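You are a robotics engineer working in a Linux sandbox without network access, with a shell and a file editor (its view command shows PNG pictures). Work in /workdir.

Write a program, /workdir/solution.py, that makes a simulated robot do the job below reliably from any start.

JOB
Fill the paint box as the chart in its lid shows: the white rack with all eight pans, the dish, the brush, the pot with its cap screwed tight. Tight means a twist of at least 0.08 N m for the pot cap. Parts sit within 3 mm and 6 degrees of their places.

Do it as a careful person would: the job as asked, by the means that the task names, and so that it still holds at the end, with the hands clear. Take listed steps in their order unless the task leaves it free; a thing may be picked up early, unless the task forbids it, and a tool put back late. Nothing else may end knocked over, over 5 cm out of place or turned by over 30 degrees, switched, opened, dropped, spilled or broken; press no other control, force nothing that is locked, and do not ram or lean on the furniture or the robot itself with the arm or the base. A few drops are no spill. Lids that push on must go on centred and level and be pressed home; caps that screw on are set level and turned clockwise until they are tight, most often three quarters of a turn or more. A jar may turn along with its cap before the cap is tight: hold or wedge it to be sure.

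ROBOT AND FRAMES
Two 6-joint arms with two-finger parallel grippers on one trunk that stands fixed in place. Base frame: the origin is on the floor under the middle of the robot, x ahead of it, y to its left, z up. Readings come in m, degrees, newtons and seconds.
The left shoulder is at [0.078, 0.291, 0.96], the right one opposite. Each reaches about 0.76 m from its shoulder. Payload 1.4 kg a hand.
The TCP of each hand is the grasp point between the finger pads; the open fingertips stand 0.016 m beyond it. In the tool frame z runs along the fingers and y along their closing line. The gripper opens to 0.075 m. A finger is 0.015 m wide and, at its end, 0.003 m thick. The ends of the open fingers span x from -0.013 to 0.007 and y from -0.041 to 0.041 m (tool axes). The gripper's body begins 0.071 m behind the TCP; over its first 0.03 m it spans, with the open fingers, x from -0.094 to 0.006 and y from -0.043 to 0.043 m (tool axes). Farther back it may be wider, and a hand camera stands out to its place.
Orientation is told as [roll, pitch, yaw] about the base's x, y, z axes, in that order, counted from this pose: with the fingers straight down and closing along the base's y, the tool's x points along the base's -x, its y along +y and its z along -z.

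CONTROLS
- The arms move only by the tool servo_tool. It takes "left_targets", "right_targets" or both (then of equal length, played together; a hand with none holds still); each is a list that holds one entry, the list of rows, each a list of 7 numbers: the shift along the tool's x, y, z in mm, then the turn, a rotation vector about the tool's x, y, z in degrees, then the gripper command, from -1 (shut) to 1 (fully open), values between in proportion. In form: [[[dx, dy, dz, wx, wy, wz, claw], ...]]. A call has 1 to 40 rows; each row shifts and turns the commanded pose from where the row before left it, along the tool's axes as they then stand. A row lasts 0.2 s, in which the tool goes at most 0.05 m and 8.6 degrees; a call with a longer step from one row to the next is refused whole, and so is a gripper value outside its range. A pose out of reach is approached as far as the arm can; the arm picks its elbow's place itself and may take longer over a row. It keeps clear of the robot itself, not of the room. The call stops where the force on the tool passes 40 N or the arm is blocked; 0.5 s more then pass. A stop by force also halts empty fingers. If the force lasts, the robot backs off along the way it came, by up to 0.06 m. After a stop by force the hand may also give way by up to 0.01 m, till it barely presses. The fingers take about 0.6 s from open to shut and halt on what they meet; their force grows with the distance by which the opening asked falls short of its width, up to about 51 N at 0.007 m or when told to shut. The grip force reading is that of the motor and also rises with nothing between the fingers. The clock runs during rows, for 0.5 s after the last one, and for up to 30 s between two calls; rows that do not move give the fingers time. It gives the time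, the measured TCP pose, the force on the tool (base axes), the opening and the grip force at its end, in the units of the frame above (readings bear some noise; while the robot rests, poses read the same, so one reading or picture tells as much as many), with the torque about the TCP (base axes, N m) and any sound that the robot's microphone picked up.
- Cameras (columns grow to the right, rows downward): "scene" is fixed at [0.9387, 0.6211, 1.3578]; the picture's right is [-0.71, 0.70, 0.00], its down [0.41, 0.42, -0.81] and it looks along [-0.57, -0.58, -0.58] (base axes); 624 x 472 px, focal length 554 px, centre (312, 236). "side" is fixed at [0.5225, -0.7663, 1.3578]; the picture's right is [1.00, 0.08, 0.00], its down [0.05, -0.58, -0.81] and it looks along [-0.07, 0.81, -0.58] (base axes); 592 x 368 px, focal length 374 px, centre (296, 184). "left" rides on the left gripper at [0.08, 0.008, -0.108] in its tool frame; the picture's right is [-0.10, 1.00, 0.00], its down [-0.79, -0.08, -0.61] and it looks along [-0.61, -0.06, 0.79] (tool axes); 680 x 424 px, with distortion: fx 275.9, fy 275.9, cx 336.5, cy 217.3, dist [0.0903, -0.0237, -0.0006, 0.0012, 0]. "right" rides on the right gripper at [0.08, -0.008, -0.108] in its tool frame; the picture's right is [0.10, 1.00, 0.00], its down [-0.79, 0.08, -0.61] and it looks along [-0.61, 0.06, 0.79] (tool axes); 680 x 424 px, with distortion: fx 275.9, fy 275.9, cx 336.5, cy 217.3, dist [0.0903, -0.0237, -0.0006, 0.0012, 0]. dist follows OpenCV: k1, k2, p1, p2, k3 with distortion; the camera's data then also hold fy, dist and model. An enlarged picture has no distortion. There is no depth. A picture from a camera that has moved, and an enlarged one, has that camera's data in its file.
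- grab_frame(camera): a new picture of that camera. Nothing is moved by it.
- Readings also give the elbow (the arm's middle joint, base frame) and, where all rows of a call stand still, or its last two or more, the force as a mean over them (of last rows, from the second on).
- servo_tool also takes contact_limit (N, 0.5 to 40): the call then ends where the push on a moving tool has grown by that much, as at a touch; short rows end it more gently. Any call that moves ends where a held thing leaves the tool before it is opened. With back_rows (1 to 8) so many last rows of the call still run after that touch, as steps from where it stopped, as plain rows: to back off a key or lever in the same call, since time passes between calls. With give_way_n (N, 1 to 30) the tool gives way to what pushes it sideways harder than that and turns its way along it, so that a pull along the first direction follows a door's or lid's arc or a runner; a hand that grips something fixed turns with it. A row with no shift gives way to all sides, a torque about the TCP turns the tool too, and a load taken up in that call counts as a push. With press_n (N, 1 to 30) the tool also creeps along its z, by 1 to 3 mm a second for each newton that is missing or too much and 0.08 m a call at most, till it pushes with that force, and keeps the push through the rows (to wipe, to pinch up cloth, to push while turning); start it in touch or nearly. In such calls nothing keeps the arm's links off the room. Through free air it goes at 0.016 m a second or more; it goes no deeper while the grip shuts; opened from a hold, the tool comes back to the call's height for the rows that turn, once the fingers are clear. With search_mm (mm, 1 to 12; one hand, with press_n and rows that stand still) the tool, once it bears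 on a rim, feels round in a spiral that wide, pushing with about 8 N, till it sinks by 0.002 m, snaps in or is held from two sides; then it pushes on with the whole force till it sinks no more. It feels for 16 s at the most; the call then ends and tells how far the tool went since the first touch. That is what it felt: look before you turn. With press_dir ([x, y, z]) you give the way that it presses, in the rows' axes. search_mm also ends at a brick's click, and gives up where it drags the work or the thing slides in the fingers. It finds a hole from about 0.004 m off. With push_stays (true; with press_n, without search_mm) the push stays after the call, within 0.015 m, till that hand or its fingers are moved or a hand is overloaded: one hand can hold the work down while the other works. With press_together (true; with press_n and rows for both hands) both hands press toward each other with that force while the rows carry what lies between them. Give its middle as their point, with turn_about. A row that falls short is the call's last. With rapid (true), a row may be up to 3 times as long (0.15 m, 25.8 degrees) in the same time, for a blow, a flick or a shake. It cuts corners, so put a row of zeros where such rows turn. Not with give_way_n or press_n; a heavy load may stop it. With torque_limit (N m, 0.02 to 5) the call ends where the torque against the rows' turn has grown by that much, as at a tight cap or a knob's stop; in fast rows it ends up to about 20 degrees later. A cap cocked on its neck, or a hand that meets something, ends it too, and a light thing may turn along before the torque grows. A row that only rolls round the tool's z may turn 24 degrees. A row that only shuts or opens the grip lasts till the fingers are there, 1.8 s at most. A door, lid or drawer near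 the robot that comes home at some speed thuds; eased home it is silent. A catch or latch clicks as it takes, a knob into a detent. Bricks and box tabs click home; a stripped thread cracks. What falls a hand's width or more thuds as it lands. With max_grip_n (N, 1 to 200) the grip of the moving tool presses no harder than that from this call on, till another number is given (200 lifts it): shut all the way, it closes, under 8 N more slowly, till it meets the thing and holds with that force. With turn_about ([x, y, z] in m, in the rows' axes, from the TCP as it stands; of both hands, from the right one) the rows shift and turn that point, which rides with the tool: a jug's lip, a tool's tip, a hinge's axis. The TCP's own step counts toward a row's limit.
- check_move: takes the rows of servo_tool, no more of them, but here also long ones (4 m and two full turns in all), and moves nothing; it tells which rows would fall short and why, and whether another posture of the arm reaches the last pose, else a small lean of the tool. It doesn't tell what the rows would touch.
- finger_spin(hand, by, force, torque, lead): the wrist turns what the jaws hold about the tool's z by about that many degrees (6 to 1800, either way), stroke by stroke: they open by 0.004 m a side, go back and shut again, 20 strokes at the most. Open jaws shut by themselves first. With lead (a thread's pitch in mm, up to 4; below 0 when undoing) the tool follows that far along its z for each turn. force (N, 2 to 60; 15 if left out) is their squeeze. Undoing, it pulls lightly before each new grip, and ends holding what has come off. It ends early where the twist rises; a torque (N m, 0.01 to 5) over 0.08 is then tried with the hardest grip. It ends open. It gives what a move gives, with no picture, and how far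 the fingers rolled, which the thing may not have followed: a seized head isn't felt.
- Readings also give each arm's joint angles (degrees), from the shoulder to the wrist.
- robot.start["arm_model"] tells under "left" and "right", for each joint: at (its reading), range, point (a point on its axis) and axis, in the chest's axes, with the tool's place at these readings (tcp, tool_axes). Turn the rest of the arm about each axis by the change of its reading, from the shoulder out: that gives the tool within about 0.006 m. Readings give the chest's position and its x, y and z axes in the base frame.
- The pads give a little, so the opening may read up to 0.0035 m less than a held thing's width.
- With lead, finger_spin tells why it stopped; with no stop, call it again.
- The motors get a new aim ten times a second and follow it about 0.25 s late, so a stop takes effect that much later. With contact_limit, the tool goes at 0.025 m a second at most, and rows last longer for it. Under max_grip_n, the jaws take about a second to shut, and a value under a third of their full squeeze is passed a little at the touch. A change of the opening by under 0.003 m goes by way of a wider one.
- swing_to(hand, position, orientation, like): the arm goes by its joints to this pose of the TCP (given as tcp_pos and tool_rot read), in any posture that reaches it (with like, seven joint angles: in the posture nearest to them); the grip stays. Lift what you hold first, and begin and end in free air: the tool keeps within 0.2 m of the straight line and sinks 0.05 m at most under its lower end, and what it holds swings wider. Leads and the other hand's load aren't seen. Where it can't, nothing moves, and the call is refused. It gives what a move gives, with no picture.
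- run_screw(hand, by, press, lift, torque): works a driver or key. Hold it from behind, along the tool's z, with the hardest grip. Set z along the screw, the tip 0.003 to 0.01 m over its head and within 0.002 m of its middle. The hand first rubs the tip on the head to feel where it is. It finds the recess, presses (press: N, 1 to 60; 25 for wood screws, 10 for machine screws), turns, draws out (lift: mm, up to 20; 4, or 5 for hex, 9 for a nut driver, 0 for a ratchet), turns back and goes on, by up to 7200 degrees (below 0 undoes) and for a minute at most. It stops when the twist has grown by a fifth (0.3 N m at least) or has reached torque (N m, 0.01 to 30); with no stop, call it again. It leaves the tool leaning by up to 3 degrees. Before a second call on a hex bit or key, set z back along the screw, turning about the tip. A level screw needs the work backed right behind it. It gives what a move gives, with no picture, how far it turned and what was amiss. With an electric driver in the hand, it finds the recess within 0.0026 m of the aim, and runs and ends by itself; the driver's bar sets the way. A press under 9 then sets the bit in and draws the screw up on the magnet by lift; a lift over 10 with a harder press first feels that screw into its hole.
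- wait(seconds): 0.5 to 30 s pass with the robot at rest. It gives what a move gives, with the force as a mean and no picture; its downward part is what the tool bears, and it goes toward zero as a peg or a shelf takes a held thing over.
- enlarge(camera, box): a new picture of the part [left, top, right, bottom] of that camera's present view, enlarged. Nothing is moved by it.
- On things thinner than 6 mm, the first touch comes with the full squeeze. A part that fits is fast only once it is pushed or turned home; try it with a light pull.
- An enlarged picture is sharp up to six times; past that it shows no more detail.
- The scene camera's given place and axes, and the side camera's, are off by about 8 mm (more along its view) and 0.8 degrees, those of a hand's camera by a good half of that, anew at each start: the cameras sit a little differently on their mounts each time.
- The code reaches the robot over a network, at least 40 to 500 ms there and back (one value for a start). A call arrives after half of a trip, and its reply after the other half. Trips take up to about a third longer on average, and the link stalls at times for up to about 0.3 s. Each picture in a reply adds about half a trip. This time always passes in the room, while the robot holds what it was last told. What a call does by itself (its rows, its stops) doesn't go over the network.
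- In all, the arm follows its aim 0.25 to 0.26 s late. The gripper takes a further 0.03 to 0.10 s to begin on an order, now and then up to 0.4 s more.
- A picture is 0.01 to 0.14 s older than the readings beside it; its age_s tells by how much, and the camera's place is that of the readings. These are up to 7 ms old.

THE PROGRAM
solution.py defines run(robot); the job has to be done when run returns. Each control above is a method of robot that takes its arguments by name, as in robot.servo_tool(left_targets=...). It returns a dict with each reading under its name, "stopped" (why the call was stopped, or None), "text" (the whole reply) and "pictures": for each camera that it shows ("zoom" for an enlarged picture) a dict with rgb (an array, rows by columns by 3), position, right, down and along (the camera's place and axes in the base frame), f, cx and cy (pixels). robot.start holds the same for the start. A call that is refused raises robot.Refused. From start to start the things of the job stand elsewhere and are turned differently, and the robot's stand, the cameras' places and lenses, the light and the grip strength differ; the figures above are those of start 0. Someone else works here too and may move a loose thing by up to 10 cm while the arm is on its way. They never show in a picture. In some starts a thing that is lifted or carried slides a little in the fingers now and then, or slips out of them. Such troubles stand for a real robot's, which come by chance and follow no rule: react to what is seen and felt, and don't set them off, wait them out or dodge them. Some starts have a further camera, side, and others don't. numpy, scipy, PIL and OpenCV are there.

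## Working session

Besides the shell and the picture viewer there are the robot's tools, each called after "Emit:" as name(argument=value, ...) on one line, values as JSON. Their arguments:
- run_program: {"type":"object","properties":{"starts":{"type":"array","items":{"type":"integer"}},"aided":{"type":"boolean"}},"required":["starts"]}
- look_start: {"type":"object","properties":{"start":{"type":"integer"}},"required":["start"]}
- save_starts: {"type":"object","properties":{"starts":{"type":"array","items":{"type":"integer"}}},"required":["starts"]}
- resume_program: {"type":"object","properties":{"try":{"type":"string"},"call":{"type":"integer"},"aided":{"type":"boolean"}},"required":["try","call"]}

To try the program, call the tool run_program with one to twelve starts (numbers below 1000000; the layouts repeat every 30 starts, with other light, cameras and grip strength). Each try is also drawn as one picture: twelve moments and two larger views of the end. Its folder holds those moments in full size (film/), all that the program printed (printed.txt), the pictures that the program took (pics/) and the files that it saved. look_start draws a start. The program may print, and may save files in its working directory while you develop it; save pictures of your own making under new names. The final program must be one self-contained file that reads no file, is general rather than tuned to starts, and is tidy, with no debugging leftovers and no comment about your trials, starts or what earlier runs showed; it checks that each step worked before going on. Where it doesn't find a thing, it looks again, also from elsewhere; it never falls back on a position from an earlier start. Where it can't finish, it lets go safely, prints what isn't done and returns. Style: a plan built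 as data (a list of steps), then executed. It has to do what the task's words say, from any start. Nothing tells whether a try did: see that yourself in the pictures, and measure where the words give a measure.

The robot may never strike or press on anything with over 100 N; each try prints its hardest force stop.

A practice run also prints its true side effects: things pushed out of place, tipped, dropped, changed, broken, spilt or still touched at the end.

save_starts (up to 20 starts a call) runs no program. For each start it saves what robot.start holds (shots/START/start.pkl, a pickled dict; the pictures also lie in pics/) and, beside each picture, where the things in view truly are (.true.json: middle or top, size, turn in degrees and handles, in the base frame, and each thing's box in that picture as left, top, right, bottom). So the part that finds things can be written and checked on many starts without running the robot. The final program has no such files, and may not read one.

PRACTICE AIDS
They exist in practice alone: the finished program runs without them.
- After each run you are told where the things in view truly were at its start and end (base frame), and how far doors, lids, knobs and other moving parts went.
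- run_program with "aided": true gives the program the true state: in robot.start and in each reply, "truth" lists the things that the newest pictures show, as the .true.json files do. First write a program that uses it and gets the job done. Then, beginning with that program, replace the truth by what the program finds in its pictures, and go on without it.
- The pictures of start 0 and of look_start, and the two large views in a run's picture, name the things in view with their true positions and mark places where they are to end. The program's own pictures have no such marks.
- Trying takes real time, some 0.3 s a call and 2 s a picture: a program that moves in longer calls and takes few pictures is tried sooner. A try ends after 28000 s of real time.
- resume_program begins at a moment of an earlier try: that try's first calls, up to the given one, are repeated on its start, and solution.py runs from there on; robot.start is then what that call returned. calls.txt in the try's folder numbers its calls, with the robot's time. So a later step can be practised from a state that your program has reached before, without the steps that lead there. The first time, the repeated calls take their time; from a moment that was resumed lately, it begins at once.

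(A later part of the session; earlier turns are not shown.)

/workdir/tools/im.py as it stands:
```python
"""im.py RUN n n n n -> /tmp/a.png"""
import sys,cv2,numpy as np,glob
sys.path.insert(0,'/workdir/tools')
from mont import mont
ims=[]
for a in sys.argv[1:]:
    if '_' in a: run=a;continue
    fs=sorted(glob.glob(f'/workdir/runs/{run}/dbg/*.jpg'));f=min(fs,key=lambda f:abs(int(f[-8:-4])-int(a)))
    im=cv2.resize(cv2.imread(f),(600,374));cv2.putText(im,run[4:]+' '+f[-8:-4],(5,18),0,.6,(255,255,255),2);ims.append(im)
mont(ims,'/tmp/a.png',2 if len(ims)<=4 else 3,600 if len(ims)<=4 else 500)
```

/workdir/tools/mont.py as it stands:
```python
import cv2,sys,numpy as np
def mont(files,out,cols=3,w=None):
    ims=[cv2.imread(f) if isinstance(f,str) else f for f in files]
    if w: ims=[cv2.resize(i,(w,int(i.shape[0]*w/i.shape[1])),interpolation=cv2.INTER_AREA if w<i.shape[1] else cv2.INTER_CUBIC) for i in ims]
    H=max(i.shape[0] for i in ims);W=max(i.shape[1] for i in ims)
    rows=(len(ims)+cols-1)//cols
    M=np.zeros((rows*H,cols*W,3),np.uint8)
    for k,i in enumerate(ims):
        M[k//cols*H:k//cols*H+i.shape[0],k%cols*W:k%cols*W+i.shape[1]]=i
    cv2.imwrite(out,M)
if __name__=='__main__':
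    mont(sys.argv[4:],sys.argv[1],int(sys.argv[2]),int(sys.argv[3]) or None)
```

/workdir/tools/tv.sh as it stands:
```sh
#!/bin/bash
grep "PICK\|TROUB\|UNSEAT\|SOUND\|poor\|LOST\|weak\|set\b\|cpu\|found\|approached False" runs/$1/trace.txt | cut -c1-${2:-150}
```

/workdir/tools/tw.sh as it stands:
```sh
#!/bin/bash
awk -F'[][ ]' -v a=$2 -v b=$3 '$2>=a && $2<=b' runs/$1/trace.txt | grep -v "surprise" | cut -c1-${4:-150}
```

```bash
cd /workdir && for r in 72 44 45 43; do echo == $r; tools/tv.sh 020_start$r 130 | grep -v "found\|PICK black" | head -60 | grep -v "PICK \(yellow\|orange\|red\|blue\|green\|purple\)"; done; grep LOG runs/020_start72/trace.txt | cut -c1-60,200-300 | head -20
```

```text
== 72
[15 33] TROUBLE no way to bring the pink to its place
[15 33] TROUBLE no way to bring the pink to its place
[170 312]  set down at [465.  90.] 0
[179 331]  set [464.31  90.76] err [ 1.3 -3.2  0.4] z 0.768 tilt 0
[227 414] PICK pink left w 19 lean 42 cost 6.7 6.9  q [ 24.  30. 122. -14. 103.  15.]
[254 460] PICK rack left w 10.6 lean 30 cost 4.5 4.1 spot q [13. 58. 62. 30. 94.  7.]
[261 473]  set down at [465. -30.] 0
[270 489]  set [464.55 -29.27] err [-0.5 -2.3 -0. ] z 0.774 tilt 0
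[270 489] PICK rack right w 10.6 lean 36 cost 3.4 3.7  q [ 39.  40.  97.  14. 112.  36.]
[304 554] PICK box right w 6.7 lean 16 cost 2.2 2.0 spot q [ 8. 62. 55. 50. 94. 15.]
[311 567]  set down at [574.31 -74.6 ] -4
[318 581]  set [578.92 -77.72] err [-1.1 -1.7  0.2] z 0.773 tilt 0
[318 581] PICK dish right w 36 lean 50 cost 7.9 6.1  q [  3.  75.  40.  22. 118.  29.]
[342 632] PICK brush right w 11.5 lean 8 cost 1.7 1.8  q [ -6.  43.  91.  47.  82. -84.]
[366 672] PICK pot right w 40 lean 36 cost 2.9 4.1  q [ -9.  50.  82.  25. 117.  47.]
[389 719] PICK cap right w 37 lean 36 cost 3.2 5.4  q [-6. 61. 63. 21. 87. -1.]
[418 775] PICK cap left w 37 lean 36 cost 4.8 4.8  q [ 35.  59.  56.  36. 114.  38.]
[567 1034] cpu 94
== 44
[23 56] TROUBLE no way to bring the pink to its place
[23 56] TROUBLE no way to bring the pink to its place
[26 74]    poor purple 0.01 1.00
[26 74]    LOST purple q0.01 c0.25 s1.00 err [ 36.6 -43.5   0.2] z 0.768 tilt 0
[26 74]  approached False err [ 36.6 -43.5   0.2] z 0.768 tilt 0
[28 82] PICK rack left w 10.6 lean 24 cost 2.7 2.4 spot q [14. 63. 52. 43. 94. 21.]
[36 101]  set down at [585. 150.] 0
[45 114]  set [585.16 149.1 ] err [ 3.2 22.1  1.5] z 0.774 tilt 0
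[215 437] PICK pink left w 19 lean 24 cost 1.8 4.4  q [ 36.  42.  93.  21.  80. -12.]
[237 474] PICK rack left w 10.6 lean 24 cost 2.9 2.5 spot q [17. 57. 62. 38. 92. 17.]
[244 488]  set down at [420.  -0.] 0
[253 504]  set [419.24   0.29] err [ 8.2 16.3  2.1] z 0.774 tilt 0
[253 504] PICK rack right w 10.6 lean 30 cost 2.7 2.8  q [ 43.  39.  98.  25. 111.  35.]
[282 563] PICK dish right w 46 lean 16 cost 2.5 2.0  q [-12.  63.  52.  63.  76. -73.]
[305 612] PICK brush right w 11.5 lean 0 cost 1.5 1.7  q [-14.  47.  86.  50.  91.  70.]
[327 657] PICK pot right w 40 lean 24 cost 1.7 2.6  q [ 18.  31. 113.  21. 106.  31.]
[349 703] PICK cap right w 37 lean 24 cost 1.7 4.2  q [  5.  22. 130.   7.  93.  -0.]
[378 762] PICK cap right w 37 lean 30 cost 4.1 4.1  q [ 24.  57.  60.  47.  67. -53.]
[507 997] cpu 103
== 45
[16 34] PICK pink left w 30 lean 0 cost 1.0 2.0  q [ 11.  31. 112.  34.  89.  43.]
[19 43]    poor pink 0.01 1.00
[19 43]    LOST pink q0.01 c0.25 s1.00 err [-76.3  55.9  -0.8] z 0.768 tilt 0
[19 43]  approached False err [-8.5  7.4  0.9] z 0.768 tilt 0
[19 43] PICK pink left w 30 lean -20 cost 2.2 2.7  q [11. 61. 64. 68. 76. 42.]
[153 284]    weak rack q0.29 c0.49 s0.40 err [-8.3  7.8  1.1] z 0.774 tilt 0
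[214 389] PICK rack left w 10.6 lean 30 cost 2.6 2.9  q [  1.  37. 101.  10.  94.   8.]
[243 440] PICK dish right w 46 lean 36 cost 5.2 2.7  q [ -4.  66.  51.  35.  68. -40.]
[269 497] PICK brush right w 11.5 lean 8 cost 1.5 1.7  q [ 12.  46.  87.  44.  85. -62.]
[291 538] PICK pot left w 40 lean 30 cost 4.4 2.3  q [ 55.  61.  57.  36.  70. -37.]
[319 596] PICK cap left w 37 lean 16 cost 1.9 2.7  q [53. 57. 64. 40. 87. -7.]
[354 660] PICK cap left w 37 lean 8 cost 2.6 2.6  q [27. 50. 69. 51. 93. 31.]
[472 871] cpu 96
== 43
[17 38] PICK pink left w 30 lean 0 cost 1.0 1.9  q [ 32.  35. 105.  38.  89.  13.]
[178 372]    poor black 0.22 1.00
[178 372] TROUBLE the black is not between the fingers
[185 384]    poor black 0.20 1.00
[185 384] TROUBLE the black is not between the fingers
[192 395]    poor black 0.22 1.00
[192 395] TROUBLE the black is not between the fingers
[194 398] PICK rack left w 23.3 lean 30 cost 3.0 3.6  q [-11.  51.  74.  57.  60. -98.]
[216 449] PICK dish right w 36 lean 24 cost 2.3 2.5  q [ 13.  58.  63.  37. 100.  21.]
[245 520] PICK brush right w 11.5 lean 8 cost 1.4 1.8  q [ 10.  39.  98.  39.  83. -67.]
[268 565] PICK pot right w 40 lean 8 cost 1.0 1.3 spot q [ 14.  24. 122.  26.  88. -14.]
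[277 590]  set down at [375.  -0.] -30
[286 608]  set [374.61   0.33] err [-2.4  2.3 -0.3] z 0.774 tilt 0
[286 608] PICK pot left w 40 lean 8 cost 1.3 1.6  q [44. 47. 82. 41. 91. 12.]
[311 664] PICK cap left w 37 lean 16 cost 1.8 2.7  q [53. 55. 68. 39. 87. -7.]
[344 735] PICK cap left w 37 lean 8 cost 2.6 2.6  q [23. 50. 70. 52. 94. 37.]
[458 974]    poor black 0.22 1.00
[458 974] TROUBLE the black is not between the fingers
[465 986]    poor black 0.14 1.00
[465 986] TROUBLE the black is not between the fingers
[472 998]    poor black 0.19 1.00
[472 998] TROUBLE the black is not between the fingers
[485 1046]    poor black 0.20 1.00
[485 1046] TROUBLE the black is not between the fingers
[492 1058]    poor black 0.24 1.00
[492 1058] TROUBLE the black is not between the fingers
[499 1071]    poor black 0.12 1.00
[499 1071] TROUBLE the black is not between the fingers
[507 1108] cpu 122
[417 772]    LOG 1.0 ([0.1, 0.09, 0.11, 0.06], False) true [
[434 808]    LOG 0.7 ([0.08, 0.08, 0.04, 0.07, 0.07, 0.04], 
[449 833]    LOG 1.4 ([0.07, 0.11, 0.09, 0.08, 0.06, 0.11], 
[463 856]    LOG 2.3 ([0.06, 0.13, 0.06, 0.07, 0.08, 0.06], 
[478 881]    LOG 3.1 ([0.11, 0.08, 0.08, 0.07, 0.07, 0.09], 
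[491 902]    LOG 3.8 ([0.09, 0.09, 0.05, 0.07, 0.07, 0.05], 
[506 927]    LOG 4.4 ([0.04, 0.12, 0.07, 0.07, 0.12, 0.07], 
[523 955]    LOG 5.1 ([0.09, 0.05, 0.02, 0.06, 0.06, 0.07], 
[534 974]    LOG 6.0 ([0.09, 0.05, 0.07, 0.03, 0.11, 0.08], 
[546 991]    LOG 6.2 ([0.11, 0.22], np.True_) true [ 0.   0.
[559 1010]    LOG 6.3 ([0.18], True) true [ 0.   0.  -7.1] y
```

Emit:
run_program(starts=[47,48,49,73], aided=true)

```text
start 47: the program ran to its end; ended at 976 s after 459 calls; force stops 0; side effects: none; picture: runs/021_start47/film.png
truly, at the start (base frame, m): paint box middle [0.445, -0.03, 0.773], turned -90.0 degrees; pan rack middle [0.49, 0.251, 0.774], turned -99.0 degrees; yellow paint pan middle [0.346, 0.141, 0.768], turned 154.0 degrees; orange paint pan middle [0.332, 0.285, 0.768], turned 65.0 degrees; red paint pan middle [0.414, 0.308, 0.768], turned 29.0 degrees; pink paint pan middle [0.322, -0.023, 0.768], turned -150.0 degrees; purple paint pan middle [0.318, 0.215, 0.768], turned 69.0 degrees; blue paint pan middle [0.352, 0.372, 0.768], turned 100.0 degrees; green paint pan middle [0.333, -0.082, 0.768], turned 154.0 degrees; black paint pan middle [0.412, 0.194, 0.768], turned -36.0 degrees; mixing dish middle [0.531, -0.259, 0.768], turned 85.0 degrees; water pot middle [0.332, -0.381, 0.774], turned 40.0 degrees; paint brush middle [0.329, -0.231, 0.766], turned -95.0 degrees; pot cap middle [0.436, -0.211, 0.766], turned -78.0 degrees; paint box lid middle [0.558, -0.03, 0.836], turned to 110.0 degrees (shut 0.0, open 110.0); folded glasses middle [0.578, 0.17, 0.781], turned -86.0 degrees
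truly, at the end (base frame, m): paint box middle [0.445, -0.03, 0.773], turned -90.0 degrees; pan rack middle [0.485, -0.03, 0.782], turned -90.0 degrees; yellow paint pan middle [0.485, 0.068, 0.78], turned -90.0 degrees; orange paint pan middle [0.485, 0.042, 0.78], turned 90.0 degrees; red paint pan middle [0.485, 0.017, 0.78], turned 90.0 degrees; pink paint pan middle [0.485, -0.009, 0.78], turned -90.0 degrees; purple paint pan middle [0.484, -0.05, 0.78], turned -90.0 degrees; blue paint pan middle [0.484, -0.076, 0.78], turned 90.0 degrees; green paint pan middle [0.485, -0.101, 0.78], turned -90.0 degrees; black paint pan middle [0.484, -0.126, 0.78], turned -90.0 degrees; mixing dish middle [0.437, -0.06, 0.776], turned 90.0 degrees; water pot middle [0.424, 0.055, 0.782], turned 89.0 degrees; paint brush middle [0.397, -0.06, 0.782], turned -90.0 degrees; pot cap middle [0.424, 0.055, 0.794], turned -29.0 degrees; gold star middle [0.39, -0.44, 0.782], turned -91.0 degrees; cross beam middle [0.36, -0.585, 0.765], turned -86.0 degrees
truly, parts that move: paint box lid turns from 0 (shut) to 110 (open) degrees: 110 at the start, 110 to 110 on the way, 110 at the end
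The box is filled and the cap is tight.

start 48: the program ran to its end; ended at 8644 s after 3099 calls; force stops 0; side effects: none; picture: runs/021_start48/film.png
truly, at the start (base frame, m): paint box middle [0.545, -0.18, 0.773], turned -90.0 degrees; pan rack middle [0.573, 0.11, 0.774], turned -71.0 degrees; yellow paint pan middle [0.464, 0.043, 0.768], turned 18.0 degrees; orange paint pan middle [0.433, -0.258, 0.768], turned 40.0 degrees; red paint pan middle [0.412, -0.019, 0.768], turned -22.0 degrees; pink paint pan middle [0.435, -0.144, 0.768], turned -172.0 degrees; purple paint pan middle [0.479, 0.116, 0.768], turned -129.0 degrees; blue paint pan middle [0.45, 0.215, 0.768], turned 172.0 degrees; green paint pan middle [0.426, 0.133, 0.768], turned 36.0 degrees; black paint pan middle [0.433, -0.077, 0.768], turned -96.0 degrees; mixing dish middle [0.544, -0.392, 0.768], turned -81.0 degrees; water pot middle [0.641, -0.354, 0.774], turned -11.0 degrees; paint brush middle [0.46, -0.436, 0.766], turned -83.0 degrees; pot cap middle [0.699, -0.415, 0.766], turned 82.0 degrees; paint box lid middle [0.657, -0.18, 0.836], turned to 110.0 degrees (shut 0.0, open 110.0); gold star middle [0.49, -0.59, 0.782], turned -91.0 degrees
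truly, at the end (base frame, m): paint box middle [0.551, -0.182, 0.773], turned -57.0 degrees; pan rack middle [0.584, -0.161, 0.782], turned -57.0 degrees; yellow paint pan middle [0.532, -0.079, 0.78], turned 123.0 degrees; orange paint pan middle [0.546, -0.101, 0.78], turned 123.0 degrees; red paint pan middle [0.559, -0.122, 0.78], turned 122.0 degrees; pink paint pan middle [0.573, -0.144, 0.78], turned 122.0 degrees; purple paint pan middle [0.595, -0.178, 0.78], turned 122.0 degrees; blue paint pan middle [0.609, -0.2, 0.78], turned 122.0 degrees; green paint pan middle [0.623, -0.221, 0.78], turned -58.0 degrees; black paint pan middle [0.636, -0.243, 0.78], turned -58.0 degrees; mixing dish middle [0.56, -0.212, 0.776], turned -57.0 degrees; water pot middle [0.488, -0.122, 0.782], turned 33.0 degrees; paint brush middle [0.525, -0.231, 0.782], turned 123.0 degrees; pot cap middle [0.488, -0.122, 0.794], turned -170.0 degrees; gold star middle [0.49, -0.59, 0.782], turned -91.0 degrees; cross beam middle [0.46, -0.735, 0.765], turned -86.0 degrees
truly, parts that move: paint box lid turns from 0 (shut) to 110 (open) degrees: 110 at the start, 110 to 110 on the way, 110 at the end

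Trouble: the purple is not to be seen.
Trouble: the purple is not to be seen.
Trouble: the blue is not to be seen.
Trouble: the blue is not to be seen.
Trouble: the orange is not to be seen.
Trouble: the orange is not to be seen.
Trouble: the green is not to be seen.
Trouble: the green is not to be seen.
Trouble: the yellow is not to be seen.
Trouble: the yellow is not to be seen.
Trouble: the black is not to be seen.
Trouble: the black is not to be seen.
Trouble: the pink is not to be seen.
Trouble: the purple is not to be seen.
Trouble: the blue is not to be seen.
Trouble: the orange is not to be seen.
Trouble: the green is not to be seen.
Trouble: the yellow is not to be seen.
Trouble: the black is not to be seen.
Trouble: the rack is not to be seen.
Trouble: the rack is not to be seen.
Trouble: the rack is not to be seen.
Trouble: the dish is not to be seen.
Trouble: the dish is not to be seen.
Trouble: the dish is not to be seen.
Trouble: the brush is not to be seen.
Trouble: the brush is not to be seen.
Trouble: the brush is not to be seen.
Trouble: the cap is not to be seen.
Trouble: the cap is not to be seen.
Trouble: the cap is not to be seen.
Trouble: the pink is not to be seen.
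Trouble: the pink is not to be seen.
Trouble: the purple is not to be seen.
Trouble: the purple is not to be seen.
Trouble: the blue is not to be seen.
Trouble: the blue is not to be seen.
Trouble: the orange is not to be seen.
Trouble: the orange is not to be seen.
Trouble: the green is not to be seen.
Trouble: the green is not to be seen.
Trouble: the yellow is not to be seen.
Trouble: the yellow is not to be seen.
Trouble: the black is not to be seen.
Trouble: the black is not to be seen.
Trouble: the pink is not to be seen.
Trouble: the purple is not to be seen.
Trouble: the blue is not to be seen.
Trouble: the orange is not to be seen.
Trouble: the green is not to be seen.
Trouble: the yellow is not to be seen.
Trouble: the black is not to be seen.
Trouble: the rack is not to be seen.
Trouble: the rack is not to be seen.
Trouble: the rack is not to be seen.
Trouble: the dish is not to be seen.
Trouble: the dish is not to be seen.
Trouble: the dish is not to be seen.
Trouble: the brush is not to be seen.
Trouble: the brush is not to be seen.
Trouble: the brush is not to be seen.
Trouble: the cap is not to be seen.
Trouble: the cap is not to be seen.
Trouble: the cap is not to be seen.
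Not done: pink, purple, blue, orange, green, yellow, black, rack, dish, brush, cap

start 49: the program ran to its end; ended at 1044 s after 533 calls; force stops 0; side effects: none; picture: runs/021_start49/film.png
truly, at the start (base frame, m): paint box middle [0.449, -0.113, 0.773], turned -90.0 degrees; pan rack middle [0.487, 0.188, 0.774], turned -93.0 degrees; yellow paint pan middle [0.327, 0.111, 0.768], turned -2.0 degrees; orange paint pan middle [0.37, 0.056, 0.768], turned 7.0 degrees; red paint pan middle [0.393, 0.182, 0.768], turned -76.0 degrees; pink paint pan middle [0.346, -0.245, 0.768], turned -2.0 degrees; purple paint pan middle [0.379, 0.116, 0.768], turned -35.0 degrees; blue paint pan middle [0.554, 0.196, 0.768], turned -48.0 degrees; green paint pan middle [0.332, -0.017, 0.768], turned 11.0 degrees; black paint pan middle [0.33, 0.26, 0.768], turned 19.0 degrees; mixing dish middle [0.424, -0.315, 0.768], turned 98.0 degrees; water pot middle [0.582, -0.259, 0.774], turned -91.0 degrees; paint brush middle [0.354, -0.386, 0.766], turned -84.0 degrees; pot cap middle [0.519, -0.446, 0.766], turned -140.0 degrees; gold star middle [0.39, -0.54, 0.782], turned -91.0 degrees; cross beam middle [0.36, -0.685, 0.765], turned -86.0 degrees
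truly, at the end (base frame, m): paint box middle [0.449, -0.113, 0.773], turned -90.0 degrees; pan rack middle [0.488, -0.113, 0.782], turned -90.0 degrees; yellow paint pan middle [0.488, -0.016, 0.78], turned 90.0 degrees; orange paint pan middle [0.488, -0.042, 0.78], turned -90.0 degrees; red paint pan middle [0.488, -0.067, 0.78], turned -90.0 degrees; pink paint pan middle [0.488, -0.093, 0.78], turned 90.0 degrees; purple paint pan middle [0.488, -0.134, 0.78], turned -90.0 degrees; blue paint pan middle [0.488, -0.159, 0.78], turned -90.0 degrees; green paint pan middle [0.488, -0.184, 0.78], turned 90.0 degrees; black paint pan middle [0.488, -0.21, 0.78], turned 90.0 degrees; mixing dish middle [0.441, -0.142, 0.776], turned 90.0 degrees; water pot middle [0.428, -0.027, 0.782], turned -1.0 degrees; paint brush middle [0.401, -0.141, 0.782], turned 90.0 degrees; pot cap middle [0.428, -0.027, 0.794], turned -35.0 degrees; gold star middle [0.39, -0.54, 0.782], turned -91.0 degrees; cross beam middle [0.36, -0.685, 0.765], turned -86.0 degrees
truly, parts that move: paint box lid turns from 0 (shut) to 110 (open) degrees: 110 at the start, 110 to 110 on the way, 110 at the end
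The box is filled and the cap is tight.

start 73: the program ran to its end; ended at 2041 s after 1039 calls; force stops 0; side effects: none; picture: runs/021_start73/film.png
truly, at the start (base frame, m): paint box middle [0.503, 0.023, 0.773], turned -91.0 degrees; pan rack middle [0.521, 0.335, 0.774], turned -87.0 degrees; yellow paint pan middle [0.405, 0.316, 0.768], turned 44.0 degrees; orange paint pan middle [0.436, 0.194, 0.768], turned 27.0 degrees; red paint pan middle [0.444, 0.399, 0.768], turned -173.0 degrees; pink paint pan middle [0.343, 0.117, 0.768], turned -18.0 degrees; purple paint pan middle [0.364, 0.17, 0.768], turned 136.0 degrees; blue paint pan middle [0.458, 0.335, 0.768], turned 23.0 degrees; green paint pan middle [0.442, 0.247, 0.768], turned -156.0 degrees; black paint pan middle [0.709, 0.252, 0.768], turned 4.0 degrees; mixing dish middle [0.596, -0.2, 0.768], turned -13.0 degrees; water pot middle [0.357, -0.234, 0.774], turned -155.0 degrees; paint brush middle [0.453, -0.254, 0.766], turned -106.0 degrees; pot cap middle [0.365, -0.102, 0.766], turned 29.0 degrees; folded glasses middle [0.628, 0.22, 0.781], turned -86.0 degrees; paint box lid middle [0.615, 0.022, 0.836], turned to 110.0 degrees (shut 0.0, open 110.0)
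truly, at the end (base frame, m): paint box middle [0.502, 0.023, 0.773], turned -91.0 degrees; pan rack middle [0.542, 0.023, 0.782], turned -91.0 degrees; yellow paint pan middle [0.543, 0.12, 0.78], turned 89.0 degrees; orange paint pan middle [0.543, 0.095, 0.78], turned 89.0 degrees; red paint pan middle [0.542, 0.069, 0.78], turned -90.0 degrees; pink paint pan middle [0.542, 0.044, 0.78], turned 89.0 degrees; purple paint pan middle [0.542, 0.003, 0.78], turned 89.0 degrees; blue paint pan middle [0.541, -0.023, 0.78], turned -91.0 degrees; green paint pan middle [0.541, -0.048, 0.78], turned 89.0 degrees; black paint pan middle [0.541, -0.074, 0.78], turned -91.0 degrees; mixing dish middle [0.494, -0.006, 0.776], turned 89.0 degrees; water pot middle [0.483, 0.109, 0.782], turned -92.0 degrees; paint brush middle [0.455, -0.004, 0.782], turned -91.0 degrees; pot cap middle [0.483, 0.109, 0.794], turned 90.0 degrees; gold star middle [0.44, -0.39, 0.782], turned -91.0 degrees; cross beam middle [0.41, -0.535, 0.765], turned -86.0 degrees
truly, parts that move: paint box lid turns from 0 (shut) to 110 (open) degrees: 110 at the start, 110 to 110 on the way, 110 at the end
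Trouble: the black or the rack is not where it should be.
Trouble: the right arm was stopped: stopped in row 9 (right hand): the held thing left the tool; the commanded pose is now the measured one.
Trouble: the dish is not to be seen.
Trouble: the dish is not to be seen.
Trouble: the cap is not to be seen.
Trouble: the cap is not to be seen.
Trouble: the dish is not to be seen.
Trouble: the dish is not to be seen.
Trouble: the dish is not to be seen.
Trouble: the cap is not to be seen.
Trouble: the cap is not to be seen.
Trouble: the cap is not to be seen.
Trouble: the dish is not to be seen.
Trouble: the dish is not to be seen.
Trouble: the dish is not to be seen.
Trouble: the cap is not to be seen.
Trouble: the cap is not to be seen.
Trouble: the cap is not to be seen.
Not done: dish, cap
```

```bash
cd /workdir; tools/tv.sh 021_start48 130 | grep -v "found" | head -50 | tail -42
```

```text
[141 329]  set down at [420. -30.] -30
[150 347]    weak rack q0.37 c0.50 s0.52 err [0.5 3.3 0.1] z 0.774 tilt 0
[150 347]  set [421.66 -30.15] err [-0.3  4.9  0.2] z 0.768 tilt 0
[150 347] PICK orange left w 30 lean 8 cost 1.9 2.1  q [ 45.  59.  60.  58.  79. -75.]
[174 400] PICK green left w 30 lean 30 cost 2.2 5.2  q [ 31.  32. 110.  23. 115.  64.]
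[205 470]    poor green 0.26 0.95
[205 470]  UNSEATED green q0.26 c0.29 s0.95  true [ 0.6 -0.  33.2] yaw 0 tilt 10
[209 480]    poor rack 0.02 1.00
[209 480]    LOST rack q0.02 c0.28 s1.00 err [ 54.9  -5.  -11.9] z 0.774 tilt 0
[231 541] TROUBLE the green is not to be seen
[232 541] PICK yellow left w 19 lean 8 cost 1.6 1.4  q [ 34.  56.  66.  51.  82. -39.]
[258 603] PICK black left w 30 lean 30 cost 2.6 2.9  q [ 41.  54.  70.  35.  63. -51.]
[312 730] TROUBLE the green is not to be seen
[313 730] PICK box right w 6.7 lean 8 cost 1.7 1.3 spot q [-0. 60. 58. 56. 90. -3.]
[321 757]  set down at [ 499.32 -176.31] 0
[328 777]  set [ 503.52 -177.37] err [-0.5  3.6  0.1] z 0.773 tilt 0
[328 777] PICK rack left w 23.3 lean 16 cost 1.7 1.9 spot q [ 21.  50.  76.  40.  78. -36.]
[339 807]  set down at [450.  90.] -15
[348 824]  set [447.33  90.74] err [-0.7  3.7  0.4] z 0.774 tilt 0
[348 824] PICK rack right w 23.3 lean 24 cost 2.7 2.7  q [ 42.  63.  52.  46.  77. -33.]
[380 896] PICK dish right w 46 lean 16 cost 1.8 1.5  q [-11.  55.  69.  43.  84. -21.]
[402 945] PICK brush right w 11.5 lean 0 cost 1.6 1.4  q [-23.  50.  79.  52.  90.  57.]
[429 1004] PICK pot right w 29 lean -30 cost 8.1 3.5 spot q [-17.  69.  50.  50.  62. 115.]
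[440 1041]  set down at [ 495. -360.] -75
[449 1058]  set [ 493.88 -358.83] err [0.9 3.2 0.5] z 0.774 tilt 0
[449 1058] PICK pot right w 40 lean 8 cost 1.4 1.7  q [ -7.  50.  77.  48.  87. -25.]
[474 1116] PICK cap right w 37 lean 42 cost 5.5 4.4  q [-9. 74. 39. 26. 94.  2.]
[516 1211] PICK cap right w 37 lean 16 cost 2.8 2.8  q [ 25.  48.  75.  46.  80. -36.]
[660 1488] TROUBLE the right arm was stopped: stopped in row 5 (right hand): the held thing left the tool; the commanded pose is n
[662 1492] PICK box right w 6.7 lean 8 cost 1.3 1.6 spot q [-0. 49. 78. 47. 90. -2.]
[670 1509] TROUBLE the box is not held
[676 1523]    poor rack 0.18 0.99
[676 1523]    poor pink 0.27 1.00
[677 1523]    poor rack 0.08 0.97
[677 1523]    poor pink 0.16 1.00
[677 1523]    poor rack 0.19 0.98
[677 1523]    poor purple 0.09 1.00
[678 1523]    poor rack 0.12 1.00
[678 1523]    poor purple 0.05 0.98
[678 1523]    poor rack 0.22 0.96
[678 1523]    poor rack 0.21 0.99
[678 1523]    poor blue 0.06 0.95
```

```bash
cd /workdir && tools/tv.sh 021_start73 130 | grep -v "found" | sed -n 8,60p
```

```text
[188 335] PICK black left w 30 lean 42 cost 4.4 3.8  q [ 6. 68. 50. 18. 98.  8.]
[193 346]    poor black 0.25 1.00
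[209 376] TROUBLE the black or the rack is not where it should be
[210 379]  set down at [420. 240.] 45
[219 398]  set [419.16 239.76] err [-5.8  0.8  1.2] z 0.768 tilt 0
[221 401] PICK black left w 19 lean 8 cost 1.2 1.7  q [  7.  34. 107.  33.  96.  52.]
[242 438] PICK rack left w 10.6 lean 24 cost 2.4 2.8  q [ -5.  37. 100.  18.  90.  -1.]
[273 490] PICK dish right w 36 lean 24 cost 2.3 2.5  q [ 13.  59.  62.  37. 100.  21.]
[289 531] TROUBLE the right arm was stopped: stopped in row 9 (right hand): the held thing left the tool; the commanded pose is no
[321 596] TROUBLE the dish is not to be seen
[349 654] TROUBLE the dish is not to be seen
[349 654] PICK brush right w 11.5 lean 8 cost 1.5 1.7  q [  9.  40.  98.  39.  83. -67.]
[377 708] PICK pot right w 40 lean 8 cost 1.0 1.3 spot q [ 14.  24. 123.  26.  88. -14.]
[385 730]  set down at [375.  -0.] -30
[394 744]  set [374.19  -0.94] err [-2.8  2.1  0.1] z 0.774 tilt 0
[394 744] PICK pot left w 40 lean 8 cost 1.3 1.6  q [44. 47. 82. 42. 91. 13.]
[409 783]    weak box q0.40 c1.00 s0.46 err [-3.1  2.3  0.5] z 0.773 tilt 0
[429 813] PICK cap left w 37 lean 16 cost 1.8 2.7  q [53. 55. 68. 39. 87. -7.]
[469 886] PICK cap left w 37 lean 8 cost 2.6 2.6  q [23. 49. 71. 51. 94. 36.]
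[602 1104]  UNSEATED cap q0.86 c0.26 s1.00  true [-0.   0.  -7.1] yaw 182 tilt 0
[631 1164] TROUBLE the cap is not to be seen
[661 1225] TROUBLE the cap is not to be seen
[664 1236]    poor pot 0.30 0.98
[668 1250]    poor pot 0.32 0.98
[698 1311] TROUBLE the dish is not to be seen
[727 1370] TROUBLE the dish is not to be seen
[757 1429] TROUBLE the dish is not to be seen
[787 1487] TROUBLE the cap is not to be seen
[816 1545] TROUBLE the cap is not to be seen
[844 1605] TROUBLE the cap is not to be seen
[847 1616]    poor pot 0.31 0.98
[851 1631]    poor pot 0.33 0.98
[881 1693] TROUBLE the dish is not to be seen
[910 1754] TROUBLE the dish is not to be seen
[941 1814] TROUBLE the dish is not to be seen
[970 1879] TROUBLE the cap is not to be seen
[1000 1940] TROUBLE the cap is not to be seen
[1030 2003] TROUBLE the cap is not to be seen
[1033 2015]    poor pot 0.30 0.98
[1037 2031]    poor pot 0.33 0.98
[1039 2041] cpu 332
```

```bash
cd /workdir && cat tools/r1.py; tools/tw.sh 021_start48 174 232 170 | grep -v found; python tools/r1.py 021_start48 196 210 left "green paint pan" | cut -c1-200
```

```text
import sys; sys.path.insert(0,'/workdir/dev')
from rec import *
run=sys.argv[1];a,b=int(sys.argv[2]),int(sys.argv[3]);hand=sys.argv[4];names=sys.argv[5:]
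L=load(run)
for i in range(a,min(b+1,len(L))):
    n,k,r=L[i]
    tr={t['name']:t for t in r.get('truth',[])}
    s=' | '.join('%s %s y%s t%s'%(x[:9],tr[y]['centre'],tr[y]['yaw'],tr[y]['tilt']) for x in names for y in tr if y==x)
    rows=k.get(hand+'_targets',[[]])[0]
    print(i,n,len(rows),{a:b for a,b in k.items() if 'targ' not in a and a!='box'},r.get('clock'),r.get(hand+'_tcp_pos'),'F',r.get(hand+'_wrist_force'),'T',r.get(hand+'_torque'),'w',r.get(hand+'_width'),r.get('heard',''),s) if 'clock' in r else print(i,n,s)
[174 400]  SEAT orange q0.82 c0.93 s0.99 [-0.  -0.1  0.1  0.2 -0.1 -0. ] true [ 0.4 -0.3  0.2] yaw 180 tilt 0
[174 400] PICK green left w 30 lean 30 cost 2.2 5.2  q [ 31.  32. 110.  23. 115.  64.]
[176 410]  approached True err [-1.1  4.4  0.4] z 0.768 tilt 0
[182 423]  held w 28.8 in hand [-0.02  0.02 -0.81  0.   -0.11  0.02]
[186 435]   sight [ 1.3  4.1 33.8  0.3  0.   0.1] q [0.73, 0.68] true [ 1.9  3.7 33.2] yaw 0 tilt 0
[191 446]   settle 5 [ 1.4 -0.7  4.6  1.3 -0.3  1. ]
[193 448]   sight [ 0.6 -2.  13.1 -0.  -0.3  0.2] q [0.73, 0.65] true [ 0.8 -2.2 13.2] yaw 0 tilt 1
[200 464]   press moved [ 0.5 -0.2  0.1 -0.1 -0.  -0.1] F [-1.7, 0.3, 6.7]
[201 464]   sight [ 0.3  1.3  0.4  0.4 -0.   0.6] q [0.59, 0.61] true [-0.4  0.3  0.2] yaw 0 tilt 0
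[203 470]   glide err [ 3.  -0.9  4.4 -0.3 -0.8  0. ]
[205 470]    poor green 0.26 0.95
[205 470]  UNSEATED green q0.26 c0.29 s0.95  true [ 0.6 -0.  33.2] yaw 0 tilt 10
[209 480]    poor rack 0.02 1.00
[209 480]    LOST rack q0.02 c0.28 s1.00 err [ 54.9  -5.  -11.9] z 0.774 tilt 0
[231 541] TROUBLE the green is not to be seen
[232 541] PICK yellow left w 19 lean 8 cost 1.6 1.4  q [ 34.  56.  66.  51.  82. -39.]
196 servo_tool 5 {} 455.1 [0.5896, 0.0474, 0.8006] F [-1.6, 0.5, -0.9] T [-0.01, 0.0, 0.0] w 0.0288  green pai [0.59, 0.044, 0.778] y-70.0 t1
197 servo_tool 5 {} 457.0 [0.5913, 0.0471, 0.803] F [4.0, -1.9, -0.2] T [0.02, 0.02, 0.02] w 0.0288  green pai [0.591, 0.044, 0.78] y-70.0 t1
198 servo_tool 15 {} 461.1 [0.59, 0.0488, 0.7943] F [-8.5, 3.2, -1.2] T [-0.03, -0.09, 0.05] w 0.0288  green pai [0.59, 0.044, 0.772] y-70.0 t0
199 servo_tool 5 {} 462.9 [0.589, 0.049, 0.7914] F [-1.7, 0.3, 6.7] T [-0.04, -0.04, 0.05] w 0.0288  green pai [0.59, 0.044, 0.772] y-70.0 t0
200 servo_tool 3 {} 464.5 [0.5905, 0.0486, 0.7944] F [7.8, -2.5, 1.1] T [0.09, 0.08, 0.09] w 0.0288  green pai [0.59, 0.044, 0.772] y-70.0 t0
201 enlarge green pai [0.59, 0.044, 0.772] y-70.0 t0
202 servo_tool 3 {} 467.2 [0.5878, 0.0474, 0.7937] F [-4.6, 1.2, -0.9] T [-0.02, -0.05, 0.01] w 0.0355  green pai [0.589, 0.044, 0.775] y-70.0 t1
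203 servo_tool 10 {} 470.1 [0.5852, 0.0484, 0.8242] F [7.0, -2.2, -0.1] T [0.04, 0.1, 0.01] w 0.0355  green pai [0.585, 0.046, 0.805] y-70.0 t10
204 grab_frame green pai [0.585, 0.046, 0.805] y-70.0 t10
205 enlarge green pai [0.585, 0.046, 0.805] y-70.0 t10
206 servo_tool 24 {} 474.6 [0.5464, 0.0781, 0.8704] F [-4.8, 0.5, 0.0] T [0.0, 0.04, 0.01] w 0.0324  green pai [0.546, 0.058, 0.775] y-58.0 t14
207 swing_to 0 {'hand': 'left', 'position': [0.5464, 0.0781, 0.8704], 'orientation': [-7.7, -24.5, -52.2]} 475.7 [0.5462, 0.0778, 0.8706] F [-3.3, 1.0, -1.0] T [-0.04, -0.05, 0.0] w 0.0324  green pai 
208 servo_tool 0 {} 480.5 [0.5463, 0.078, 0.8708] F [-0.5, -0.3, 0.3] T [0.01, -0.01, -0.01] w 0.0324  green pai [0.546, 0.058, 0.775] y-58.0 t14
209 grab_frame green pai [0.546, 0.058, 0.775] y-58.0 t14
210 servo_tool 23 {} 488.5 [0.3608, 0.1724, 1.0024] F [-2.7, -0.6, -0.6] T [0.01, -0.02, 0.05] w 0.0324  green pai [0.546, 0.058, 0.775] y-58.0 t14
```

```bash
cd /workdir && python tools/im.py 021_start48 197 200 204 205 209 212
```

```text
(no output)
```

View /tmp/a.png

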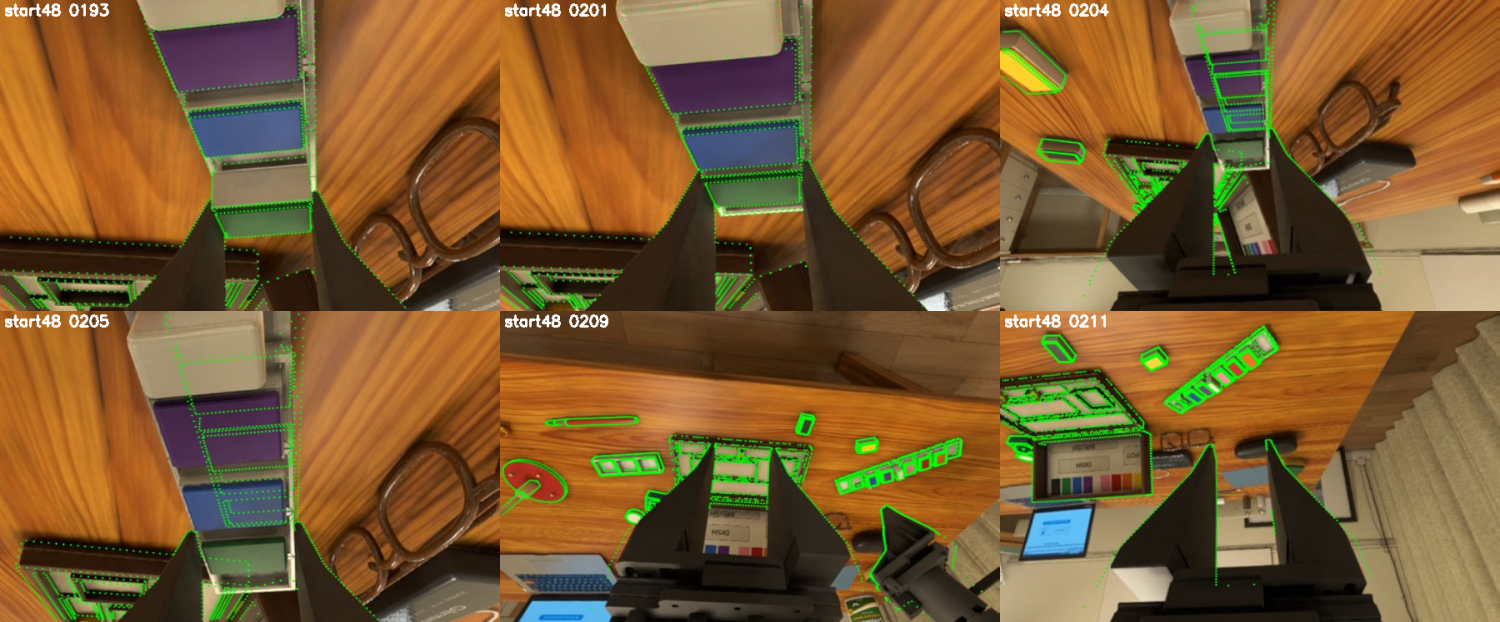

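```bash
cd /workdir && tools/tw.sh 021_start48 630 676 170 | grep -v found; python tools/r1.py 021_start48 648 676 right "pot cap" "paint box" | cut -c1-220
```

```text
[633 1440]   settle 8 [ 0.6 -0.7  1.1  2.   0.1 -0.6]
[639 1448]    LOG 5.8 ([0.07], True) true [ 0.   0.  -6.1] yaw -133 tilt 0
[647 1464]   settle 8 [ 0.  -0.6  1.1  2.2  0.4 -0.4]
[657 1483]    LOG 7.9 ([0.04, 0.08, 0.07, 0.14, 0.32], np.True_) true [ 0.   0.  -7.1] yaw -202 tilt 0
[660 1488] TROUBLE the right arm was stopped: stopped in row 5 (right hand): the held thing left the tool; the commanded pose is now the measured one
[662 1492] PICK box right w 6.7 lean 8 cost 1.3 1.6 spot q [-0. 49. 78. 47. 90. -2.]
[664 1497]  approached True err [-34.1   5.  -31.7] z 0.773 tilt 0
[670 1509] TROUBLE the box is not held
[676 1523]    poor rack 0.18 0.99
[676 1523]    poor pink 0.27 1.00
648 servo_tool 3 {'max_grip_n': 15} 1465.8 [0.4845, -0.1015, 0.8042] F [-0.9, 0.7, -0.4] T [-0.04, -0.03, -0.01] w 0.0356  pot cap [0.484, -0.096, 0.795] y-134.0 t0 | paint box [0.504, -0.181, 0.773] y-91.0 t0
649 servo_tool 3 {} 1467.3 [0.4834, -0.1009, 0.8041] F [1.4, 0.8, 2.8] T [-0.07, 0.03, 0.04] w 0.0356  pot cap [0.484, -0.096, 0.795] y-150.0 t0 | paint box [0.504, -0.181, 0.773] y-91.0 t0
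650 servo_tool 3 {} 1468.8 [0.4825, -0.1009, 0.804] F [2.4, 0.9, 3.0] T [-0.02, -0.01, 0.08] w 0.0356  pot cap [0.484, -0.096, 0.795] y-165.0 t0 | paint box [0.504, -0.181, 0.773] y-91.0 t0
651 servo_tool 3 {} 1470.3 [0.4816, -0.1001, 0.8036] F [-2.8, -1.8, 2.3] T [-0.01, -0.03, 0.07] w 0.0356  pot cap [0.484, -0.096, 0.795] y-179.0 t0 | paint box [0.504, -0.181, 0.773] y-91.0 t0
652 servo_tool 3 {} 1471.8 [0.4812, -0.0995, 0.8038] F [-0.9, -1.6, 3.4] T [0.01, -0.03, 0.14] w 0.0356  pot cap [0.484, -0.096, 0.794] y166.0 t0 | paint box [0.504, -0.181, 0.773] y-91.0 t0
653 servo_tool 3 {} 1473.3 [0.4818, -0.0989, 0.8037] F [-2.1, -0.7, 2.9] T [0.06, -0.06, 0.32] w 0.0358  pot cap [0.484, -0.096, 0.794] y156.0 t0 | paint box [0.504, -0.181, 0.773] y-91.0 t0
654 servo_tool 2 {} 1474.9 [0.4826, -0.0999, 0.8044] F [1.5, 1.7, 0.4] T [-0.02, 0.05, -0.03] w 0.0358  pot cap [0.484, -0.096, 0.794] y156.0 t0 | paint box [0.504, -0.181, 0.773] y-91.0 t0
655 servo_tool 3 {} 1476.5 [0.4825, -0.1, 0.8042] F [-1.8, 0.0, 0.8] T [0.01, -0.03, 0.01] w 0.0486  pot cap [0.484, -0.096, 0.794] y156.0 t0 | paint box [0.504, -0.181, 0.773] y-91.0 t0
656 servo_tool 30 {} 1483.4 [0.4795, -0.116, 0.7985] F [2.3, -1.6, 0.4] T [-0.06, 0.06, -0.55] w 0.05  pot cap [0.481, -0.113, 0.794] y-173.0 t0 | paint box [0.539, -0.178, 0.773] y-62.0 t0
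657 enlarge pot cap [0.481, -0.113, 0.794] y-173.0 t0 | paint box [0.539, -0.178, 0.773] y-62.0 t0
658 servo_tool 3 {} 1485.7 [0.4794, -0.1177, 0.798] F [-1.1, 0.0, -0.1] T [-0.01, 0.0, -0.27] w 0.0497  pot cap [0.481, -0.113, 0.794] y-173.0 t0 | paint box [0.539, -0.178, 0.773] y-62.0 t0
659 servo_tool 9 {} 1487.4 [0.478, -0.1211, 0.8134] F [-0.1, 0.0, 0.7] T [0.03, 0.06, 0.02] w 0.0487  pot cap [0.477, -0.119, 0.794] y-172.0 t0 | paint box [0.538, -0.182, 0.773] y-59.0 t0
660 swing_to 0 {'hand': 'right', 'position': [0.478, -0.1211, 0.8134], 'orientation': [0.4, -9.4, 54.6]} 1488.5 [0.478, -0.1213, 0.8136] F [-0.9, -0.5, -0.1] T [0.05, -0.04, -0.01] w 0.0487  pot cap [0.477, -0.119, 0.794
661 servo_tool 10 {} 1491.5 [0.4774, -0.1221, 0.8469] F [4.0, 1.3, -0.5] T [-0.05, 0.04, 0.0] w 0.0487  pot cap [0.477, -0.119, 0.794] y-172.0 t0 | paint box [0.538, -0.182, 0.773] y-59.0 t0
662 grab_frame pot cap [0.477, -0.119, 0.794] y-172.0 t0 | paint box [0.538, -0.182, 0.773] y-59.0 t0
663 servo_tool 15 {} 1496.7 [0.4914, -0.3025, 0.8208] F [2.1, 0.8, 0.4] T [-0.01, -0.02, -0.01] w 0.0169  pot cap [0.477, -0.119, 0.794] y-172.0 t0 | paint box [0.538, -0.182, 0.773] y-59.0 t0
664 grab_frame pot cap [0.477, -0.119, 0.794] y-172.0 t0 | paint box [0.538, -0.182, 0.773] y-59.0 t0
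665 servo_tool 8 {} 1500.3 [0.4905, -0.3026, 0.7999] F [0.4, -0.3, -0.6] T [0.02, -0.02, 0.01] w 0.0169  pot cap [0.477, -0.119, 0.794] y-172.0 t0 | paint box [0.538, -0.182, 0.773] y-59.0 t0
666 servo_tool 7 {} 1502.6 [0.4896, -0.3026, 0.7841] F [2.0, 0.1, -0.2] T [0.01, 0.02, 0.01] w 0.0169  pot cap [0.477, -0.119, 0.794] y-172.0 t0 | paint box [0.538, -0.182, 0.773] y-59.0 t0
667 enlarge pot cap [0.477, -0.119, 0.794] y-172.0 t0 | paint box [0.538, -0.182, 0.773] y-59.0 t0
668 servo_tool 5 {} 1505.2 [0.4934, -0.3027, 0.7885] F [0.9, 0.4, -0.1] T [-0.06, 0.01, 0.08] w 0.0169  pot cap [0.477, -0.119, 0.794] y-172.0 t0 | paint box [0.538, -0.182, 0.773] y-59.0 t0
669 servo_tool 5 {} 1507.1 [0.4917, -0.303, 0.7868] F [2.1, 0.3, -0.5] T [0.05, 0.04, 0.03] w 0.0169  pot cap [0.477, -0.119, 0.794] y-172.0 t0 | paint box [0.538, -0.182, 0.773] y-59.0 t0
670 servo_tool 3 {'max_grip_n': 45} 1508.6 [0.4917, -0.3029, 0.7868] F [0.0, 1.3, 0.7] T [0.01, 0.05, 0.01] w 0.0002  pot cap [0.477, -0.119, 0.794] y-172.0 t0 | paint box [0.538, -0.182, 0.773] y-59.0 t0
671 servo_tool 3 {} 1510.1 [0.4917, -0.3028, 0.7867] F [0.8, -0.3, -0.2] T [-0.01, 0.0, 0.0] w 0.0171  pot cap [0.477, -0.119, 0.794] y-172.0 t0 | paint box [0.538, -0.182, 0.773] y-59.0 t0
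672 servo_tool 9 {} 1512.8 [0.49, -0.3024, 0.8192] F [2.6, 0.0, -0.3] T [0.06, 0.03, -0.02] w 0.0171  pot cap [0.477, -0.119, 0.794] y-172.0 t0 | paint box [0.538, -0.182, 0.773] y-59.0 t0
673 grab_frame pot cap [0.477, -0.119, 0.794] y-172.0 t0 | paint box [0.538, -0.182, 0.773] y-59.0 t0
674 servo_tool 20 {} 1519.1 [0.2399, -0.4159, 0.9676] F [0.7, 0.1, -0.2] T [0.04, 0.01, -0.02] w 0.0171  pot cap [0.477, -0.119, 0.794] y-172.0 t0 | paint box [0.538, -0.182, 0.773] y-59.0 t0
675 servo_tool 16 {} 1523.3 [0.4455, -0.2391, 0.9243] F [0.3, -0.2, -0.1] T [0.03, -0.02, -0.05] w 0.0748  pot cap [0.477, -0.119, 0.794] y-172.0 t0 | paint box [0.538, -0.182, 0.773] y-59.0 t0
676 grab_frame pot cap [0.477, -0.119, 0.794] y-172.0 t0 | paint box [0.538, -0.182, 0.773] y-59.0 t0
```

```bash
cd /workdir && tools/tw.sh 021_start73 273 295 170 | grep -v found; python tools/r1.py 021_start73 279 294 right "mixing dish"  | cut -c1-220; tools/tw.sh 021_start73 590 604 200
```

```text
[273 490]  SEAT rack q0.72 c0.90 s0.99 [ 0.   0.2  0.2 -0.  -0.2  0.1] true [-0.5  0.7  0.2] yaw 0 tilt 0
[273 490] PICK dish right w 36 lean 24 cost 2.3 2.5  q [ 13.  59.  62.  37. 100.  21.]
[276 503]  approached True err [-5.1  3.2 -0.3] z 0.768 tilt 0
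[282 513]   glide err [ 2.1  0.6  5.2  0.3 -0.6  0.1]
[282 513]  held w 35.0 in hand [ 0.33  0.   -0.41  0.04 -0.07  0.01]
[286 525]   sight [-0.  -1.9 31.9 -0.6  0.   0. ] q [0.64, 0.62] true [-0.4 -2.2 31.9] yaw 181 tilt 1
[289 531] TROUBLE the right arm was stopped: stopped in row 9 (right hand): the held thing left the tool; the commanded pose is now the measured one
[291 535]   glide err [ 1.2  0.5  3.1  0.2 -0.3  0.1]
279 enlarge mixing di [0.596, -0.2, 0.768] y-13.0 t0
280 servo_tool 5 {} 509.5 [0.5915, -0.1982, 0.7845] F [-2.0, -1.3, 0.0] T [-0.03, -0.04, 0.02] w 0.048  mixing di [0.596, -0.2, 0.768] y-13.0 t0
281 servo_tool 3 {'max_grip_n': 25} 510.7 [0.5914, -0.1974, 0.7849] F [2.0, 0.1, 0.8] T [0.03, -0.05, 0.02] w 0.035  mixing di [0.596, -0.2, 0.768] y-13.0 t0
282 servo_tool 9 {} 513.1 [0.5893, -0.1991, 0.8148] F [-3.8, -0.8, -1.5] T [0.02, -0.03, -0.01] w 0.035  mixing di [0.593, -0.201, 0.798] y-13.0 t1
283 servo_tool 40 {} 522.6 [0.4668, -0.0266, 0.8385] F [-3.9, -3.5, -0.5] T [0.05, -0.05, -0.01] w 0.035  mixing di [0.465, -0.026, 0.821] y89.0 t1
284 servo_tool 9 {} 525.0 [0.4967, -0.009, 0.826] F [1.4, -0.1, -0.6] T [-0.02, -0.02, 0.04] w 0.035  mixing di [0.494, -0.009, 0.808] y90.0 t1
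285 grab_frame mixing di [0.494, -0.009, 0.808] y90.0 t1
286 enlarge mixing di [0.494, -0.009, 0.808] y90.0 t1
287 servo_tool 5 {} 528.1 [0.496, -0.0072, 0.8262] F [3.2, 1.1, -0.2] T [-0.02, 0.02, -0.01] w 0.035  mixing di [0.494, -0.007, 0.808] y89.0 t1
288 servo_tool 9 {} 530.6 [0.4971, -0.0063, 0.8037] F [-6.9, -3.5, 0.1] T [0.04, -0.09, 0.01] w 0.0101  mixing di [0.494, -0.007, 0.776] y89.0 t0
289 swing_to 0 {'hand': 'right', 'position': [0.4971, -0.0063, 0.8037], 'orientation': [-1.1, -24.7, 91.8]} 531.4 [0.4975, -0.0066, 0.8025] F [2.4, 0.6, -1.0] T [-0.02, -0.02, 0.01] w 0.0  mixing di [0.494, -0.007, 0.776
290 servo_tool 3 {} 532.5 [0.5011, -0.0055, 0.8047] F [0.6, 0.8, 0.1] T [0.01, -0.03, 0.02] w 0.0483  mixing di [0.494, -0.007, 0.776] y89.0 t0
291 servo_tool 10 {} 535.1 [0.4999, -0.0063, 0.8365] F [-0.3, 0.3, -1.1] T [0.0, -0.01, 0.05] w 0.0483  mixing di [0.494, -0.007, 0.776] y89.0 t0
292 grab_frame mixing di [0.494, -0.007, 0.776] y89.0 t0
293 servo_tool 0 {} 540.4 [0.5, -0.0061, 0.8368] F [-0.2, -1.0, -1.1] T [0.04, 0.01, 0.03] w 0.0483  mixing di [0.494, -0.007, 0.776] y89.0 t0
294 grab_frame mixing di [0.494, -0.007, 0.776] y89.0 t0
[591 1090]   settle 8 [-0.3 -0.3  0.1  0.7 -2.1  0.4]
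[598 1100]    LOG 6.3 ([0.15, 0.16], True) true [-0.   0.  -7.1] yaw 182 tilt 0
[602 1104]  UNSEATED cap q0.86 c0.26 s1.00  true [-0.   0.  -7.1] yaw 182 tilt 0
```

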